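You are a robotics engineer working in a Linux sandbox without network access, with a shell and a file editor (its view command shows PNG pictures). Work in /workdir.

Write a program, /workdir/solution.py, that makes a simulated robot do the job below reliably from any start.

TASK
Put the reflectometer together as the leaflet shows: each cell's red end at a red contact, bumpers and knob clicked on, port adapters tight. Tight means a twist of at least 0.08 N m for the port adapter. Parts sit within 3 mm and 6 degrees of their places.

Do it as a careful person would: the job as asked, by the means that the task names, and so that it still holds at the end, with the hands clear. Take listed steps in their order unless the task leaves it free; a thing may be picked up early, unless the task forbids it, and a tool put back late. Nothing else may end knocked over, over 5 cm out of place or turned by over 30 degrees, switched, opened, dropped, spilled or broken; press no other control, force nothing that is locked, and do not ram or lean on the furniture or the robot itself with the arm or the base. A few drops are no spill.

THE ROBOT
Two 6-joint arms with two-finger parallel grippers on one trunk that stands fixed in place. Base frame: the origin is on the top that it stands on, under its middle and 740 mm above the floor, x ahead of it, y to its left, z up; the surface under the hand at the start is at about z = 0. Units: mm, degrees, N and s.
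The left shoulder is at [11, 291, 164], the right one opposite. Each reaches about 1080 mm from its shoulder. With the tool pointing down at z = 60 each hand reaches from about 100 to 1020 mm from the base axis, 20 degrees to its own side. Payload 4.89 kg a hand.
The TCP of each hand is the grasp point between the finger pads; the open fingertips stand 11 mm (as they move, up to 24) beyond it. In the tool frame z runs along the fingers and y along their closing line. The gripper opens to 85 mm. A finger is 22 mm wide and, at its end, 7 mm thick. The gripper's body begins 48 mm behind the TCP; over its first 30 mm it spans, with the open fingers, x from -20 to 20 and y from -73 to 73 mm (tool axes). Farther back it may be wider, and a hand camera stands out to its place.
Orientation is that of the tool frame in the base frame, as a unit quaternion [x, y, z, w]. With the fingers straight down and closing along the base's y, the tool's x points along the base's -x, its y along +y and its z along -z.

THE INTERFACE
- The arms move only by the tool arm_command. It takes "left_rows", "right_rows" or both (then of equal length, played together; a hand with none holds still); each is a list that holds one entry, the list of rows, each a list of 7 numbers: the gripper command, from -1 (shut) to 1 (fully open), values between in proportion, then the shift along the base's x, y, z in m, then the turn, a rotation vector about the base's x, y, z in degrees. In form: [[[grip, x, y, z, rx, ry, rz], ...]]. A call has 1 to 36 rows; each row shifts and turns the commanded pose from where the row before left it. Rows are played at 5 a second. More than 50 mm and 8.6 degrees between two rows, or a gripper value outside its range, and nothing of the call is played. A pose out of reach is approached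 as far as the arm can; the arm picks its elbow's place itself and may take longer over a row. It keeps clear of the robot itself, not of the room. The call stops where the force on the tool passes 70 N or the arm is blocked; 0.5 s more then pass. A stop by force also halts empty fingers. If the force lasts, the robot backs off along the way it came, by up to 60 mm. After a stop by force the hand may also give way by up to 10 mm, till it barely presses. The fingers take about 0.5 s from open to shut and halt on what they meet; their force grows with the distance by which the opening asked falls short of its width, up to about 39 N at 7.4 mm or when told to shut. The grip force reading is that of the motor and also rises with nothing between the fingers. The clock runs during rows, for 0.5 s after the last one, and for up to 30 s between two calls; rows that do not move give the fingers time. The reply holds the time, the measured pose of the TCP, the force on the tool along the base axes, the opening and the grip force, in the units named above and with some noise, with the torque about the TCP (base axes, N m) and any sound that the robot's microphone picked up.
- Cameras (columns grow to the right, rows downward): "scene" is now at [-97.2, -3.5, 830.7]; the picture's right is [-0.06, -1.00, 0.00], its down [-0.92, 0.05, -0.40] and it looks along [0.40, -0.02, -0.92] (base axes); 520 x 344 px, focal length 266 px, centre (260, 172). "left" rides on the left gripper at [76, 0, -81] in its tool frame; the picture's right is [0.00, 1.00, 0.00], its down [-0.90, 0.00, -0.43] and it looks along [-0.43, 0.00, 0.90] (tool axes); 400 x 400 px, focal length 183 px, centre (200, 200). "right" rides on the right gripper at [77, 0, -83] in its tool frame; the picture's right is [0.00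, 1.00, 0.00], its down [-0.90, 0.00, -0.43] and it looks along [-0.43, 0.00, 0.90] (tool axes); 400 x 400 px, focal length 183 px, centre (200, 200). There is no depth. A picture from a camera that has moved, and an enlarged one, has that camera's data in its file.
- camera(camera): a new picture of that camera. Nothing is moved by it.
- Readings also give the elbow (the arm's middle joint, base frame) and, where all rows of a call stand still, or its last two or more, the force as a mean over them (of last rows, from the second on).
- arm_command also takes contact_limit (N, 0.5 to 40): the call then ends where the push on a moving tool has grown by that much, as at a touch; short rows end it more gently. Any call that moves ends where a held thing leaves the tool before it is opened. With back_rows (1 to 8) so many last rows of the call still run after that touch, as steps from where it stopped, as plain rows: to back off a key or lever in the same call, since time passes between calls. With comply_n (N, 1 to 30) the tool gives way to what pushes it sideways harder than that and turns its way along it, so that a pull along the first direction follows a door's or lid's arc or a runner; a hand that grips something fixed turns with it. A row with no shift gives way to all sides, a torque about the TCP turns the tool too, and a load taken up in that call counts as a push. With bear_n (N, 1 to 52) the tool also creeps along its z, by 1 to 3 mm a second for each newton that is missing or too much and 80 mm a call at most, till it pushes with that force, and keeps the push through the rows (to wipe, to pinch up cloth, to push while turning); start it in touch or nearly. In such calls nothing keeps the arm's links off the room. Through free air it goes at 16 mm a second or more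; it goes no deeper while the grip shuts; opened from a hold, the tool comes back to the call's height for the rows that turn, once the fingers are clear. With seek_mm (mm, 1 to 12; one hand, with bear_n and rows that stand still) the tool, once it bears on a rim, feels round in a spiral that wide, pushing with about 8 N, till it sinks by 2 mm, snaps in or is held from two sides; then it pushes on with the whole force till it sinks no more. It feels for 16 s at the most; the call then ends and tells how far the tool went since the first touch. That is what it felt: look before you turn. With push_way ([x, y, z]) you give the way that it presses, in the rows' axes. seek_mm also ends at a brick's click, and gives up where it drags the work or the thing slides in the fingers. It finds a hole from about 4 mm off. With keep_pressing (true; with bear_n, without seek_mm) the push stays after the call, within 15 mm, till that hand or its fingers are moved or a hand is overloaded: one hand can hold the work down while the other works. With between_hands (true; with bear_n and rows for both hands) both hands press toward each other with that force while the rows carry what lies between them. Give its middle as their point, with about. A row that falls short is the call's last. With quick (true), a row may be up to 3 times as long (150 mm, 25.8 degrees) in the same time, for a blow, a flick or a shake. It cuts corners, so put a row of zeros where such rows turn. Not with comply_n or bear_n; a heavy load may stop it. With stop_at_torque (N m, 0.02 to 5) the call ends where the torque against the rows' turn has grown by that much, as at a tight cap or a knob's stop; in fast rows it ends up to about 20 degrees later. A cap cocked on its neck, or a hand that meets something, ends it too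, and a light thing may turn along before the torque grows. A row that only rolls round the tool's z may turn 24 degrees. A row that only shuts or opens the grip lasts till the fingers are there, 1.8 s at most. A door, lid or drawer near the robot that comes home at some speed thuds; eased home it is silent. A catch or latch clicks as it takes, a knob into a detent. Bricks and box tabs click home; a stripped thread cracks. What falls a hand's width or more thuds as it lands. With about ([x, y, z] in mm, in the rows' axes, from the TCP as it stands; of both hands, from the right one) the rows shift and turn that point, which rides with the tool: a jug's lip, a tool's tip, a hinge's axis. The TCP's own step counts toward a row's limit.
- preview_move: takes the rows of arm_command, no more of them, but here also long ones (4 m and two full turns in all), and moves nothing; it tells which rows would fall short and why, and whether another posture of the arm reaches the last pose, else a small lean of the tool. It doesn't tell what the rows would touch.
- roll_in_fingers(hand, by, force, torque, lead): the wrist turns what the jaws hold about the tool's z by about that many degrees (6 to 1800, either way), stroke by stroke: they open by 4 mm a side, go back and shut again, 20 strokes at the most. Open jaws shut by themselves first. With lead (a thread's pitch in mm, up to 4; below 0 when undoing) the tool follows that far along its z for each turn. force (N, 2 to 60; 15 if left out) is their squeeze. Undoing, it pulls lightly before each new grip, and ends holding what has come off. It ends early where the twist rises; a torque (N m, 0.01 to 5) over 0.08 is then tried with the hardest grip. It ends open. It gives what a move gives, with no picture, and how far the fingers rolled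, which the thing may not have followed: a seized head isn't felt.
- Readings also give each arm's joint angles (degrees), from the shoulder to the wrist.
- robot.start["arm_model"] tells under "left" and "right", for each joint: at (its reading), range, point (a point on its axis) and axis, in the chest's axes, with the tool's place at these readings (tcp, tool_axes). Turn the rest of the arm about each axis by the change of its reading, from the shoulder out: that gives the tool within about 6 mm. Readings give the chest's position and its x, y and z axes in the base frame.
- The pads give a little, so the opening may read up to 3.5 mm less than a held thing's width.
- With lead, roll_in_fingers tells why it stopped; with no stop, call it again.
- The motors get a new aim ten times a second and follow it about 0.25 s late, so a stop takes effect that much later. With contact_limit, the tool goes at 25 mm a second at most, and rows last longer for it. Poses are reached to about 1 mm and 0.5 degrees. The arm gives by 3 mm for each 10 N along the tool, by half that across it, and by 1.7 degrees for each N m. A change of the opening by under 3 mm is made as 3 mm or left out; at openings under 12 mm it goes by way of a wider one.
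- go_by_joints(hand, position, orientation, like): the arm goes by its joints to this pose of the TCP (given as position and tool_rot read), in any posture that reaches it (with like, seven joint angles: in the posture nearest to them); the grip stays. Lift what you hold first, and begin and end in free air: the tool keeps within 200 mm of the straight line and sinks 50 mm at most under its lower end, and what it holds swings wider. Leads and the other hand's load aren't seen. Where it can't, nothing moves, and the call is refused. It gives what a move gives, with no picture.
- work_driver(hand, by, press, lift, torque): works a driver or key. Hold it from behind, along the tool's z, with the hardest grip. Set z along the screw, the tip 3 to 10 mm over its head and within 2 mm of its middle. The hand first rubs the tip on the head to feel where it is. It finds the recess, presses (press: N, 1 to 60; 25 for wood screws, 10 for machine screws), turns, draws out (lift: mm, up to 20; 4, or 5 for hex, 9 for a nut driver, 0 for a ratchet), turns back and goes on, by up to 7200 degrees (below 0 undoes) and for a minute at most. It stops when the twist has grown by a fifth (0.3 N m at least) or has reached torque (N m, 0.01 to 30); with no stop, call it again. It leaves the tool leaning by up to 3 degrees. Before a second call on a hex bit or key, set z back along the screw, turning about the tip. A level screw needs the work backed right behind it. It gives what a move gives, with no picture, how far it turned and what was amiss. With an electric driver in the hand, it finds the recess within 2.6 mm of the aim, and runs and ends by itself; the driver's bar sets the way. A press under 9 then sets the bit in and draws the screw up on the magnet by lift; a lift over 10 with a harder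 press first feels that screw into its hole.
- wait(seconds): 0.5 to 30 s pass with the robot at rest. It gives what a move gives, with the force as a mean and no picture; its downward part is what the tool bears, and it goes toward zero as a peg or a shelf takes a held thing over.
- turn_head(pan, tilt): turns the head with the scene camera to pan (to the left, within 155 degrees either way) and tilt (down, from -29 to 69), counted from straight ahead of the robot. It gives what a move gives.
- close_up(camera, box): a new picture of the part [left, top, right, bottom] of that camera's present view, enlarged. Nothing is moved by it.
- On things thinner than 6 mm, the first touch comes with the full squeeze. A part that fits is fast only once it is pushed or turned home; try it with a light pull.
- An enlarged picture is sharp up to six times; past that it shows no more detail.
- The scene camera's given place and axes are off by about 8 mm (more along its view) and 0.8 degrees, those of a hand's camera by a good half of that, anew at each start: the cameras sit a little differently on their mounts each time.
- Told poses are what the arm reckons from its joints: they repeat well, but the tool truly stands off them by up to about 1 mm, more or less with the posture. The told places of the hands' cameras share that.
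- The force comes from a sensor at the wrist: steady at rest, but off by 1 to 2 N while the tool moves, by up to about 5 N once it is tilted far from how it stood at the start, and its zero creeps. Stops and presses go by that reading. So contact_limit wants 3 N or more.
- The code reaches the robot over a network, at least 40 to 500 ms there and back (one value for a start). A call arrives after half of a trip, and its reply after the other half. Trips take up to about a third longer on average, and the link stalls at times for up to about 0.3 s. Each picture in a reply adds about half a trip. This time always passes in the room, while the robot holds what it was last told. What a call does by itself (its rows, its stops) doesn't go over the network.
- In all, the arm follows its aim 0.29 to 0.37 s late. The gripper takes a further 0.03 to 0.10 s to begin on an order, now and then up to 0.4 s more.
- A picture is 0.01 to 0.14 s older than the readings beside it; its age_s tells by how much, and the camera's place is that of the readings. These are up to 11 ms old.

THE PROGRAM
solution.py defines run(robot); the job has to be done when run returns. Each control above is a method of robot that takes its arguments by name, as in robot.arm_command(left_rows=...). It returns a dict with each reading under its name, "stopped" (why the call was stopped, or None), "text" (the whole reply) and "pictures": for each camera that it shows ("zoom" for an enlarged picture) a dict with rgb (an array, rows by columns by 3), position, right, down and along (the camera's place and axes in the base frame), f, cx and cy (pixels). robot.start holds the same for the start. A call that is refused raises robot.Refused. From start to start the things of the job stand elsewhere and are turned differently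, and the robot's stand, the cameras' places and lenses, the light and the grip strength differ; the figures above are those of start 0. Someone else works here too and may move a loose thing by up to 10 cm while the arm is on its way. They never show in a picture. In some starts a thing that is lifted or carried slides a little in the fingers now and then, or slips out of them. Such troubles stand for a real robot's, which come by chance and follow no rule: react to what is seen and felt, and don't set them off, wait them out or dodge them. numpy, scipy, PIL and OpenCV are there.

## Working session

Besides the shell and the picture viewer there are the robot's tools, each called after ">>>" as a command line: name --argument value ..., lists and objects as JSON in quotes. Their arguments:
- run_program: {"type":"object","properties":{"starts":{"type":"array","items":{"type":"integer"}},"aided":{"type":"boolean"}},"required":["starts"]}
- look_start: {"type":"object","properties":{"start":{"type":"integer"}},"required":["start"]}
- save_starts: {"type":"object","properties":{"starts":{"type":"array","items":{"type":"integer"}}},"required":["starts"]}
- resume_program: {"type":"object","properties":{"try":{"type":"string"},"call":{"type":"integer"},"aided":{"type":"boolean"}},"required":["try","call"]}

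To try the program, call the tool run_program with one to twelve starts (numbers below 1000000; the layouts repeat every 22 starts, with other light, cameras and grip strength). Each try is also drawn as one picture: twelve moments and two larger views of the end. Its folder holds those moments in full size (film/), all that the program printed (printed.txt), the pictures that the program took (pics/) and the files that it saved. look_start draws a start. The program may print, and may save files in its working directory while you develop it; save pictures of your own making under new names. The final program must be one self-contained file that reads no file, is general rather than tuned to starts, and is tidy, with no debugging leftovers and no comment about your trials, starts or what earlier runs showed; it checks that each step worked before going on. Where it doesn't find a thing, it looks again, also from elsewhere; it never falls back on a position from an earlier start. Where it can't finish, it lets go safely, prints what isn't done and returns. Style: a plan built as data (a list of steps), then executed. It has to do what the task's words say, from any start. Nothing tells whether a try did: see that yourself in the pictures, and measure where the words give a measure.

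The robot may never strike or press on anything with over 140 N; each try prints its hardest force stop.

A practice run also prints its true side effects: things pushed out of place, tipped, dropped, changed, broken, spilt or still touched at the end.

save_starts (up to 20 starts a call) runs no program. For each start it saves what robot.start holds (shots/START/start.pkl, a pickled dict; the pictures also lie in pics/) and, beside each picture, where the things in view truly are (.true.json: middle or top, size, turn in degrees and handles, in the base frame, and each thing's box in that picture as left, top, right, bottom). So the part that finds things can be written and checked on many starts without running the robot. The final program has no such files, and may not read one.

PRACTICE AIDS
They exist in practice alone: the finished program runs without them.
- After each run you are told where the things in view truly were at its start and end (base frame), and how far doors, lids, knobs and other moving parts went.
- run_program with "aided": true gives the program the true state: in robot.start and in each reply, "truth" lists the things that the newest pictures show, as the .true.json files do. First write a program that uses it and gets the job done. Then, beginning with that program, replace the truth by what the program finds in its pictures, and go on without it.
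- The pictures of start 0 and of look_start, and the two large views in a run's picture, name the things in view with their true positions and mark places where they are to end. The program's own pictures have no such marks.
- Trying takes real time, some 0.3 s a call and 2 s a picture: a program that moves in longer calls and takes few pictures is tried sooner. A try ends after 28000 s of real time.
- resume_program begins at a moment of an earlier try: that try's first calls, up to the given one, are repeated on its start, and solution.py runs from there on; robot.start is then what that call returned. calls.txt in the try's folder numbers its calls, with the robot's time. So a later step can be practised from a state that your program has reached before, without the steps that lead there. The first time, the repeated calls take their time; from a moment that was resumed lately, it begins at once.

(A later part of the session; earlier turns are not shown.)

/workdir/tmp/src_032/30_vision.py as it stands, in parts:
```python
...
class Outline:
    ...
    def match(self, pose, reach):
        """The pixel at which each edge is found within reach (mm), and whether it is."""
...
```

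```bash
cd /workdir && awk '/#405 /{f=1} f' runs/032_start12/log.txt | grep -v "fallen?\|shown\|candidate\|^pick\|not allowed" | cut -c1-200 | sed 's/#[0-9]* preview/preview/' | uniq -c | sed -n 1,50p; echo; awk '/#278 |#277 /{f=1} f' runs/032_start13/log.txt | grep -v "fallen?\|shown\|candidate\|^pick\|not allowed" | cut -c1-200 | sed 's/#[0-9]* preview/preview/' | uniq -c | sed -n 1,32p
```

```text
      1     #405 t939/1467 r 4  [190.6, 2.4, 77.5] F [0.7, 2.5, 0.9] Tz 0.12 o 24.30 0.10  
      1 SETBACK the right arm did not get where it was sent
      8     preview right hand would fall short: row 1 (row 1: the arm would meet the robot's body; short by 23.0 mm and 0.0 degrees; another posture of the arm reaches the last pose)
      3     preview right hand would fall short: row 1, 2 (row 1: the arm would meet the robot's body; short by 23.0 mm and 0.0 degrees; another posture of the arm reaches the last pose)
      1     #417 t958/1529 r 36  [190.6, 2.4, 77.5] F [0.7, 2.7, 1.0] Tz 0.13 o 24.30 0.10  
      1 SETBACK the right arm did not get where it was sent
      1     #418 t960/1535 r 36  [190.6, 2.4, 77.5] F [1.0, 2.6, 0.8] Tz 0.16 o 24.30 0.00  
      1 SETBACK the right arm did not get where it was sent
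      1     #419 t962/1542 r 36  [190.6, 2.4, 77.5] F [0.9, 2.5, 1.0] Tz 0.15 o 24.30 0.10  
      1 SETBACK the right arm did not get where it was sent
      1     #420 t965/1548 r 36  [190.6, 2.4, 77.5] F [1.0, 2.4, 0.8] Tz 0.15 o 24.30 0.10  
      1 SETBACK the right arm did not get where it was sent
      1     #421 t967/1554 r 36  [190.6, 2.4, 77.5] F [1.0, 2.5, 0.9] Tz 0.16 o 24.30 0.10  
      1 SETBACK the right arm did not get where it was sent
      1 SETBACK the red key cap does not lie as it seemed to
     12     preview right hand would fall short: row 1 (row 1: the arm would meet the robot's body; short by 23.0 mm and 0.0 degrees; another posture of the arm reaches the last pose)
      1     #434 t972/1564 r 36  [190.6, 2.4, 77.5] F [1.0, 2.4, 1.1] Tz 0.16 o 24.30 0.10  
      8     preview right hand would fall short: row 1 (row 1: the arm would meet the robot's body; short by 23.0 mm and 0.0 degrees; another posture of the arm reaches the last pose)
      4     preview right hand would fall short: row 1, 2 (row 1: the arm would meet the robot's body; short by 23.0 mm and 0.0 degrees; another posture of the arm reaches the last pose)
      7     preview right hand would fall short: row 1, 2, 3, 4 (row 1: the arm would meet the robot's body; short by 23.0 mm and 0.0 degrees; another posture of the arm reaches the last pose)
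      1     preview right hand would fall short: row 1, 2, 3, 4, 5 (row 1: the arm would meet the robot's body; short by 23.0 mm and 0.0 degrees; another posture of the arm reaches the last pose)
      1     preview right hand would fall short: row 1, 2, 3, 4, 5, 6, 7 (row 1: the arm would meet the robot's body; short by 23.0 mm and 0.0 degrees; another posture of the arm reaches the last pose)
      1     preview right hand would fall short: row 1, 2, 3, 4, 5, 6, 7, 8 (row 1: the arm would meet the robot's body; short by 23.0 mm and 0.0 degrees; no clear posture reaches the last pose from here
      1     #457 t982/1582 r 36  [190.6, 2.4, 77.5] F [0.9, 2.6, 0.8] Tz 0.15 o 24.30 0.10  
      2     preview right hand would fall short: row 1 (row 1: the arm would meet the robot's body; short by 23.0 mm and 0.0 degrees; another posture of the arm reaches the last pose)
      1     preview right hand would fall short: row 1, 2 (row 1: the arm would meet the robot's body; short by 23.0 mm and 0.0 degrees; another posture of the arm reaches the last pose)
      2     preview right hand would fall short: row 1 (row 1: the arm would meet the robot's body; short by 23.0 mm and 0.0 degrees; another posture of the arm reaches the last pose)
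      2     preview right hand would fall short: row 1, 2 (row 1: the arm would meet the robot's body; short by 23.0 mm and 0.0 degrees; another posture of the arm reaches the last pose)
      2     preview right hand would fall short: row 1 (row 1: the arm would meet the robot's body; short by 23.0 mm and 0.0 degrees; another posture of the arm reaches the last pose)
      3     preview right hand would fall short: row 1, 2 (row 1: the arm would meet the robot's body; short by 23.0 mm and 0.0 degrees; another posture of the arm reaches the last pose)
      5     preview right hand would fall short: row 1 (row 1: the arm would meet the robot's body; short by 23.0 mm and 0.0 degrees; another posture of the arm reaches the last pose)
      4     preview right hand would fall short: row 1, 2 (row 1: the arm would meet the robot's body; short by 23.0 mm and 0.0 degrees; another posture of the arm reaches the last pose)
      3     preview right hand would fall short: row 1 (row 1: the arm would meet the robot's body; short by 23.0 mm and 0.0 degrees; another posture of the arm reaches the last pose)
      1     #482 t991/1600 r 36  [190.6, 2.4, 77.5] F [0.9, 2.7, 0.9] Tz 0.15 o 24.30 0.00  
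      1     #483 t993/1601 r 36  [190.6, 2.4, 77.5] F [0.8, 2.7, 0.9] Tz 0.13 o 24.30 0.00  
      1     #484 t994/1603 r 36  [190.6, 2.5, 77.5] F [0.9, 2.6, 0.9] Tz 0.15 o 24.30 0.00  
      4     preview right hand would fall short: row 1 (row 1: the arm would meet the robot's body; short by 23.0 mm and 0.0 degrees; another posture of the arm reaches the last pose)
      2     preview right hand would fall short: row 1, 2 (row 1: the arm would meet the robot's body; short by 23.0 mm and 0.0 degrees; another posture of the arm reaches the last pose)
      1     preview right hand would fall short: row 1 (row 1: the arm would meet the robot's body; short by 23.0 mm and 0.0 degrees; another posture of the arm reaches the last pose)
      2     preview right hand would fall short: row 1, 2 (row 1: the arm would meet the robot's body; short by 23.0 mm and 0.0 degrees; another posture of the arm reaches the last pose)
      1     preview right hand would fall short: row 1, 2, 3, 4, 5 (row 1: the arm would meet the robot's body; short by 23.0 mm and 0.0 degrees; another posture of the arm reaches the last pose)
      1     preview right hand would fall short: row 1, 2, 3, 4, 5, 6 (row 1: the arm would meet the robot's body; short by 23.0 mm and 0.0 degrees; another posture of the arm reaches the last pose)
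      1     #496 t999/1613 r 36  [190.6, 2.4, 77.5] F [0.9, 2.7, 0.9] Tz 0.15 o 24.30 0.10  
      6     preview right hand would fall short: row 1, 2, 3, 4 (row 1: the arm would meet the robot's body; short by 23.0 mm and 0.0 degrees; another posture of the arm reaches the last pose)
      1     preview right hand would fall short: row 1, 2 (row 1: the arm would meet the robot's body; short by 23.0 mm and 0.0 degrees; another posture of the arm reaches the last pose)
      1     preview right hand would fall short: row 1, 2, 3, 4 (row 1: the arm would meet the robot's body; short by 23.0 mm and 0.0 degrees; another posture of the arm reaches the last pose)
      3     preview right hand would fall short: row 1, 2, 3, 4, 5 (row 1: the arm would meet the robot's body; short by 23.0 mm and 0.0 degrees; another posture of the arm reaches the last pose)
      1     preview right hand would fall short: row 1, 2, 3, 4, 5, 6 (row 1: the arm would meet the robot's body; short by 23.0 mm and 0.0 degrees; another posture of the arm reaches the last pose)
      1 NOT FOUND
      1 SETBACK no red key cap was found

      1     #277 t636/1068 r 11  [231.9, -89.9, 90.1] F [0.7, 1.8, 0.2] Tz 0.10 o 25.70 0.00  
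      1 again blue key cap <227.09 -50.58 24.99 y-86.27 t3.05> 0.90 off [-0.88 -0.57 -0.45]
      1     #279 t638/1071 r 4 {'contact_limit': 5} [228.8, -80.4, 75.3] F [-0.3, 1.0, -0.1] Tz 0.01 o 25.70 0.20  
      1     #280 t641/1073 r 10 {'contact_limit': 4} [227.8, -64.2, 52.9] F [0.0, 1.1, 0.2] Tz 0.03 o 25.70 0.10  
      1     #281 t643/1077 r 1  [227.8, -64.4, 54.4] F [-1.1, 0.8, 4.7] Tz 0.03 o 14.00 23.70  
      1     preview every row is in reach
      1 set down at <310.00 -20.00 0.00 y-100.00 t0.00>
      1     #283 t653/1111 r 25  [313.7, 0.2, 88.4] F [1.3, -2.7, 0.5] Tz -0.22 o 13.50 23.40  
      1 in hand blue key cap 0.27 74 [0.62 0.78 0.12] [0.00 0.00 0.00]
      1 slid? 0.70 76 [-1.88 1.40 6.67] [-0.05 -14.45 -0.01]
      1     #285 t656/1117 r 10  [315.5, 7.4, 88.9] F [2.9, -2.2, 0.2] Tz -0.44 o 13.50 23.70  
      1     #286 t660/1121 r 12 {'contact_limit': 5} [316.1, 7.5, 30.1] F [2.4, -2.0, 0.1] Tz -0.37 o 13.50 23.70  
      1     #287 t662/1124 r 7 {'contact_limit': 3} [316.0, 7.7, 22.2] F [2.9, -2.3, 0.5] Tz -0.43 o 13.50 24.00  
      1     #288 t663/1125 r 1  [316.0, 7.8, 22.3] F [2.7, -2.2, 0.6] Tz -0.42 o 24.80 0.10  
      1     #289 t666/1127 r 12  [343.6, 154.5, 78.8] F [2.2, -2.6, -0.3] Tz -0.37 o 24.80 0.00  
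      1 SETBACK the right arm did not get where it was sent
      3     preview right hand would fall short: row 1 (row 1: joint 3 at its end (1 is at the shoulder); short by 31.0 mm and 0.0 degrees; another posture of the arm reaches the last pose)
      1     preview right hand would fall short: row 1, 2 (row 1: joint 3 at its end (1 is at the shoulder); short by 31.0 mm and 0.0 degrees; another posture of the arm reaches the last pose)
      1     preview right hand would fall short: row 1 (row 1: joint 3 at its end (1 is at the shoulder); short by 31.0 mm and 0.0 degrees; another posture of the arm reaches the last pose)
      1     preview right hand would fall short: row 1, 2 (row 1: joint 3 at its end (1 is at the shoulder); short by 31.0 mm and 0.0 degrees; another posture of the arm reaches the last pose)
      1     preview right hand would fall short: row 1 (row 1: joint 3 at its end (1 is at the shoulder); short by 31.0 mm and 0.0 degrees; another posture of the arm reaches the last pose)
      1     preview right hand would fall short: row 1, 2 (row 1: joint 3 at its end (1 is at the shoulder); short by 31.0 mm and 0.0 degrees; another posture of the arm reaches the last pose)
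      1     preview right hand would fall short: row 1 (row 1: joint 3 at its end (1 is at the shoulder); short by 31.0 mm and 0.0 degrees; another posture of the arm reaches the last pose)
      1     preview right hand would fall short: row 1, 2 (row 1: joint 3 at its end (1 is at the shoulder); short by 31.0 mm and 0.0 degrees; another posture of the arm reaches the last pose)
      1     preview right hand would fall short: row 1 (row 1: joint 3 at its end (1 is at the shoulder); short by 31.0 mm and 0.0 degrees; another posture of the arm reaches the last pose)
      1     #301 t686/1189 r 36  [343.6, 154.1, 78.9] F [2.2, -2.5, 0.1] Tz -0.37 o 24.80 0.00  
      1 SETBACK the right arm did not get where it was sent
      1     #302 t688/1193 r 36  [343.2, 154.8, 79.6] F [2.7, -2.7, -0.9] Tz -0.43 o 24.80 0.00  
      1 SETBACK the right arm did not get where it was sent
      1     #303 t691/1197 r 36  [343.0, 155.5, 80.5] F [2.6, -3.1, -0.6] Tz -0.42 o 24.80 0.00  
      1 SETBACK the right arm did not get where it was sent
      1     #304 t693/1202 r 36  [342.9, 155.9, 81.3] F [2.4, -2.5, 0.1] Tz -0.40 o 24.80 0.00  
```

View /workdir/runs/032_start12/film.png

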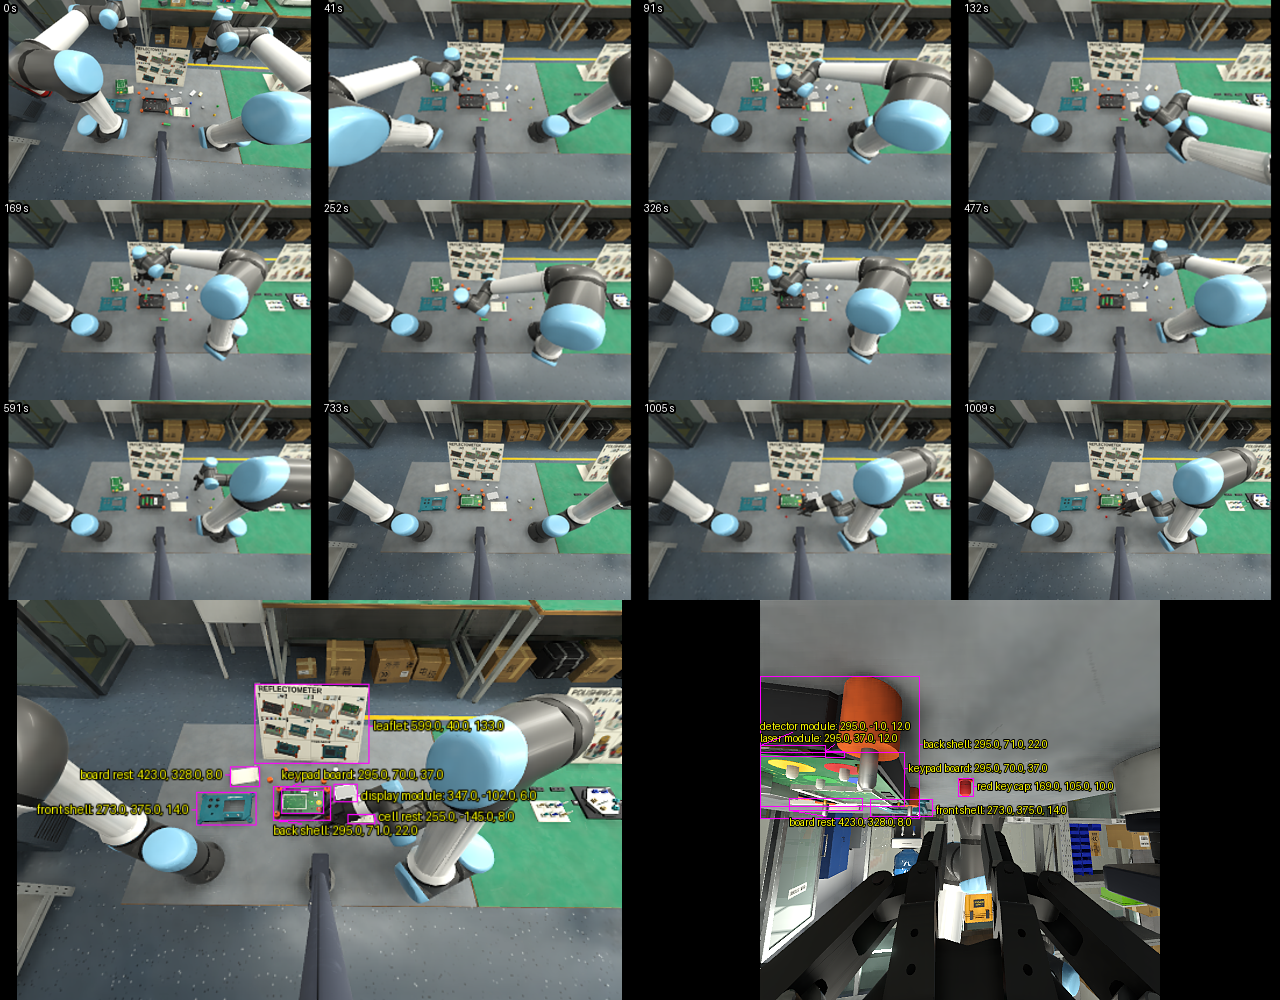

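```bash
cd /workdir && awk '/#249 |#248 /{f=1} f' runs/032_start13/log.txt | cut -c1-170 | sed -n 1,24p; ./fx 3 1.3 032:13:0256 032:13:0256b 032:13:0264
```

```text
    #248 t583/952 r 7  [430.8, -565.6, 90.6] F [0.5, -0.2, -0.4] Tz 0.00 o 22.70 0.10  
again blue key cap <431.04 -564.17 0.94 y135.00 t0.00> 0.93 off [0.83 0.55 0.94]
      shown fit/0249
    #250 t585/955 r 7 {'contact_limit': 5} [430.9, -564.8, 58.2] F [0.0, -0.3, 0.0] Tz 0.01 o 22.70 0.00  
    #251 t588/958 r 10 {'contact_limit': 4} [431.2, -564.2, 30.3] F [-0.1, -0.1, 0.4] Tz 0.01 o 22.70 0.00  
    #252 t589/959 r 1  [431.2, -564.2, 30.2] F [0.0, 0.0, 0.5] Tz 0.00 o 14.00 23.60  
    #253 preview every row is in reach
    #254 t597/972 r 30  [219.4, -30.8, 94.1] F [-0.4, 0.3, -0.3] Tz 0.00 o 14.00 24.10  
work <186.10 -68.11 -0.50 y91.71 t0.04> 0.68 950
      shown fit/0255
in hand blue key cap 0.31 72 [-0.12 0.17 -0.02] [0.00 0.00 0.00]
      shown fit/0256
slid? 0.56 77 [-4.39 0.57 4.26] [-0.01 0.58 -0.00]
      shown fit/0256b
    #257 t600/981 r 3  [219.4, -36.1, 98.0] F [0.3, 0.1, -0.2] Tz 0.00 o 14.00 24.20  
    #258 t602/983 r 5 {'contact_limit': 5} [222.4, -39.5, 77.2] F [0.1, 0.1, 0.0] Tz 0.02 o 14.00 24.10  
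    #259 t604/986 r 7 {'contact_limit': 5} [218.5, -35.9, 68.7] F [0.3, 0.5, 0.2] Tz 0.01 o 14.00 23.70  
trim [0.19 0.26 -0.00] [0.10 -0.16 0.06]
    #260 t606/990 r 12 {'contact_limit': 4} [218.7, -35.8, 61.9] F [0.1, 0.0, 0.7] Tz 0.01 o 14.00 24.30 stopped in row 8 (right hand): the force on the tool changed by a
proud 1.98 [0.01 -0.16]
misfit [0.23 1.98 0.19]
    #261 t608/993 r 1  [218.7, -35.8, 61.9] F [-0.1, 0.1, 0.0] Tz 0.01 o 18.10 0.00  
    #262 t610/997 r 5  [218.6, -35.7, 90.0] F [0.6, -0.2, -0.1] Tz -0.01 o 18.10 0.10  
work <185.94 -68.60 -0.43 y91.71 t0.06> 0.68 1031
```

View /workdir/tmp/m.png

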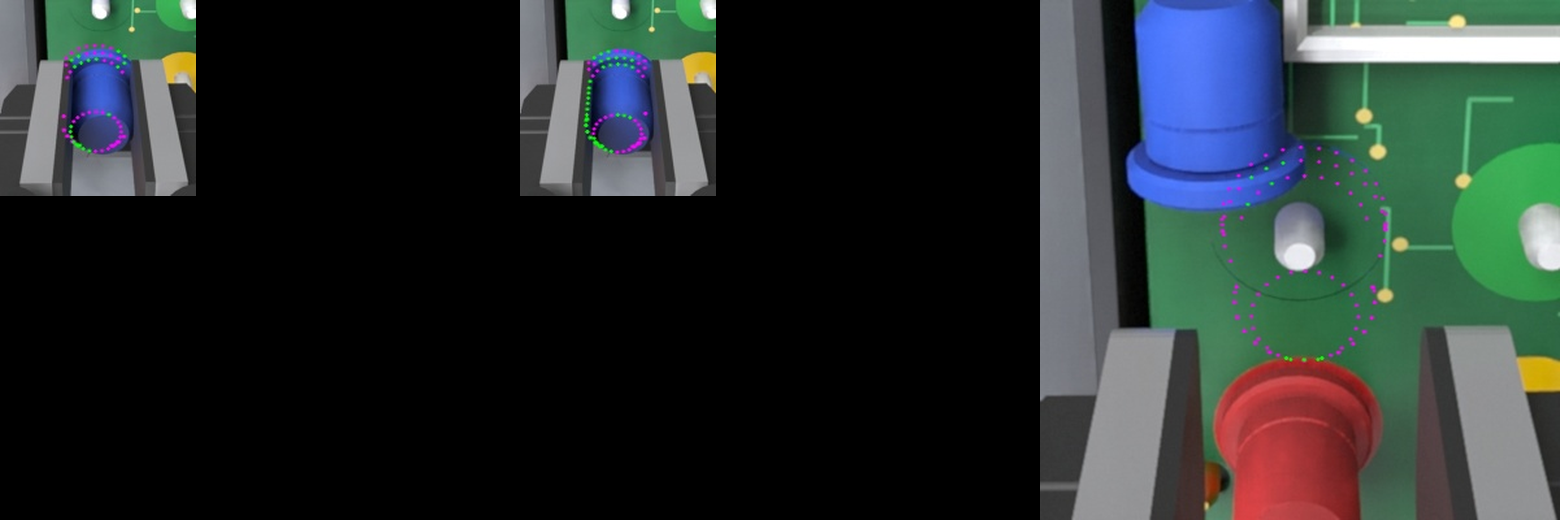

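```bash
cd /workdir && cat > tmp/t35.py <<'EOF'
import glob,re,sys
for r in sorted(glob.glob('runs/%s*'%sys.argv[1])):
    L=open(r+'/log.txt').read().splitlines(); h='?'; out={'r':[],'l':[]}
    for i,l in enumerate(L):
        m=re.match(r'\s+#\d+ t\S+ ([rl]) ',l)
        if m: h=m[1]
        m=re.match(r'in hand ([a-z ]+) (\S+) \d+ \[(\S+) (\S+) (\S+)\]',l)
        if m: out[h].append('%s%.1f'%(''.join(w[0] for w in m[1].split())[-2:],float(m[4]))+('?' if float(m[2])<.5 else ''))
    print(r[9:],'R',' '.join(out['r'][:22]),'| L',' '.join(out['l'][:8]))
    print('     ',[l[11:].split('>')[1] for l in L if l.startswith('calibrated')])
EOF
python3 tmp/t35.py 032
```

```text
start0 R c0.7 c0.4 c0.3 c0.7 dm0.5 dm0.2 kc0.6 kc0.5 kc-0.6? kc0.4 kc1.1 kc0.9 kc0.7 kc0.0? kc0.2 dm0.5 dm0.1 dm-0.3 fs0.3 fs0.4 cb0.3 cb-0.1 | L c0.6 c0.1 lm0.6 lm-0.1 kb0.8 kb-0.4 cb-0.2 jk-0.2
      [' 0.84 [2.88 -1.19 -12.88] [-0.28 0.12 0.05]', ' 0.80 [-3.32 -1.03 3.46] [0.15 -0.28 -0.08]']
start1 R c0.5 c0.2 c0.8 c0.0 c1.1 c-0.1 lm0.9 lm0.2 kc0.7 kc0.2 kc0.3 kc0.1 dm1.0 dm0.2 cb0.5 pa0.3 jk0.4 | L dm-0.7 dm0.1 kb-0.4 kb0.2 fs-0.3 fs-0.3 cb-0.1 cb-0.4
      [' 0.71 [3.34 -4.16 10.06] [-0.37 0.16 0.41]', ' 0.79 [-5.10 -2.16 -11.07] [-0.38 0.20 0.01]']
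start10 R c0.0 c-0.2 c0.1 c-0.1 c0.0 c-0.1 dm-0.4 dm-0.5 kc-0.2 kc-0.7 kc-0.3 | L lm-0.5 lm-0.2 lm0.7 kb-0.3 kb0.0 kc0.2
      [' 0.83 [-3.02 1.45 -5.00] [0.18 -0.31 -0.05]', ' 0.86 [-2.39 -2.09 -10.46] [-0.21 0.06 0.06]']
start11 R c0.4 c-0.1? c-0.4 c-0.2 c0.1 c0.1 dm-0.1 dm0.1 kc0.2 kc-0.2 kc0.5 kc-0.6 dm-0.4 dm-0.0 fs-0.1 fs-0.1 cb-0.2 pa-0.5 pa-0.6 jk0.1 jk-0.5 | L lm-1.1 lm0.2 kb0.6 kb-0.4 cb-0.3 cb-0.5 cb-0.5 cb-0.8
      [' 0.83 [-0.23 3.05 -7.34] [0.05 0.41 0.25]', ' 0.80 [2.43 0.11 -7.96] [0.01 -0.19 -0.11]']
start12 R c-0.4 c0.1 c0.2 c-0.1 c-0.1 c0.1 c-0.1 c-0.1 lm-0.0 lm-0.4 lm0.3 lm-0.2 dm-0.5 dm-0.3 kc-0.0? | L kb-0.8 kb0.0 kc0.2 kc-0.7
      [' 0.77 [-1.55 3.10 -2.59] [0.01 -0.46 -0.33]', ' 0.76 [-2.49 -0.96 -1.60] [0.15 -0.17 -0.07]']
start13 R c1.1 c0.3 c1.1 c-0.1 lm1.4 lm-0.2 dm1.0 dm0.7 kc1.4 kc0.2? kc0.8? | L c-1.1 c-0.0 kb0.3 kb0.2
      [' 0.70 [2.50 2.77 5.86] [-0.02 0.36 0.10]', ' 0.69 [-0.33 -2.00 9.84] [-0.00 0.35 -0.47]']
start2 R c-0.0 c0.3 c-1.5 c0.2 c-1.1 c-0.3 lm-0.5 lm-0.3 dm-0.5 dm-0.1 dm-0.4 kb-1.3 kb-0.1 kc-1.0 kc-0.6 kc-1.1 kc-1.1 dm-0.6 dm-0.1 fs-0.8 fs-0.0 fs0.0 | L cb-0.1 cb-0.2 cb-0.4 cb-0.0? pa0.3? pa0.7
      [' 0.85 [1.64 -0.44 11.35] [0.24 0.35 -0.13]', ' 0.83 [0.01 3.65 -14.04] [0.02 0.14 0.25]']
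start4 R c-0.4 c-0.0 c-0.9 c0.1 c0.0 c0.0 dm-0.5 dm-0.6 kc-0.7 kc-0.9 kc-0.5 dm-0.1 dm0.1 pa-0.7 | L lm0.0 lm1.3 lm-0.3 lm0.1 kb0.4 kb0.3 kc0.2 fs0.2?
      [' 0.83 [1.33 2.24 4.61] [-0.21 -0.48 -0.29]', ' 0.76 [3.94 -0.60 -4.10] [-0.50 -0.14 -0.12]']
start5 R c0.1 c0.1 c-0.3 c-0.1 c-0.4 c0.1 lm-1.1 lm-0.0 lm0.7 lm-0.1 lm0.2 dm-0.5 dm-0.5 kc-0.3 kc-0.8 cb0.1 cb-0.1 cb-0.6 pa-0.4 pa-0.3 jk-0.3 jk0.4 | L kb-0.1 kb-0.2 kc-0.2 kc-0.3 dm0.7 dm0.1 fs0.1 fs0.3
      [' 0.86 [2.30 -2.33 -7.19] [-0.71 0.15 -0.25]', ' 0.84 [-6.06 4.66 3.98] [0.02 0.47 0.23]']
start6 R c0.2 c0.1 c-0.5 c-0.1 c-0.1 c0.4 c-0.4 c0.2 lm0.2 lm-0.4 lm-0.1 lm0.3 dm-0.6 dm0.1 dm0.0 kc-0.6 kc-0.4 kc-0.3 kc0.6 dm-0.3 dm-0.2 fs0.3 | L kb0.3 kb-0.1 kc0.3 cb-0.0 cb0.6 cb-0.3 cb0.2 cb0.1
      [' 0.76 [3.14 0.44 -0.23] [0.06 -0.06 -0.03]', ' 0.77 [0.42 3.35 -5.76] [-0.29 0.21 0.25]']
start8 R c0.1 c0.1 c0.2 c0.1 lm-0.7 lm0.1 | L c0.6 c-0.1 dm0.9 dm0.0 dm0.0 dm0.1 dm0.1 dm0.6
      [' 0.81 [1.50 -2.54 -3.79] [-0.21 0.12 0.03]', ' 0.83 [-6.44 -2.03 -0.41] [-0.14 -0.08 -0.75]']
start9 R c0.1 c-0.2 c-0.9 c0.2 c0.4 c-0.4 lm0.1 lm-0.2 dm-0.5 dm-0.8 kb-1.0 kb-0.1 kc-0.5 kc-0.5 kc-0.6 kc-0.6? kc-0.8 kc-1.1 dm-0.7 dm-0.1 cb-0.8 cb-0.4 | L fs0.1 fs-0.1 fs-0.2 cb-0.8
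      [' 0.80 [1.25 0.00 7.63] [-0.44 0.30 0.09]', ' 0.76 [0.03 -2.82 -1.54] [-0.15 -0.32 0.11]']
```

```bash
cd /workdir && ls && wc -l src/* && cat build.py
```

```text
after
build.py
dev
dl
fx
lg
mont.py
pics
pix
runs
sh.py
shots
solution.py
src
st
start0
summ.py
tmp
    15 src/00_head.py
   225 src/10_geometry.py
   161 src/20_parts.py
   298 src/30_vision.py
   267 src/40_survey.py
   267 src/50_arm.py
   374 src/55_planner.py
   210 src/58_scout.py
   287 src/60_job.py
  2104 total
"""build.py final | dev [resume_state.pkl] [stop] [patchfile]"""
import sys,glob,re
mode=sys.argv[1]
parts=[open(f).read().rstrip('\n')+'\n' for f in sorted(glob.glob('src/*.py'))]
s=parts[0]+'\n'+'\n\n'.join(parts[1:])
if mode=='final':
    s=''.join(l for l in s.splitlines(True) if '#DEV' not in l)
else:
    a=dict(x.split('=') for x in sys.argv[2:])
    s+='\nRESUME=%r\nSTOP=%r\n'%(a.get('resume') and '/workdir/'+a['resume'],int(a.get('stop',0)))+open('dev/harness.py').read()
    if 'patch' in a: s+=open(a['patch']).read()
open('solution.py','w').write(s)
compile(s,'solution.py','exec')
```

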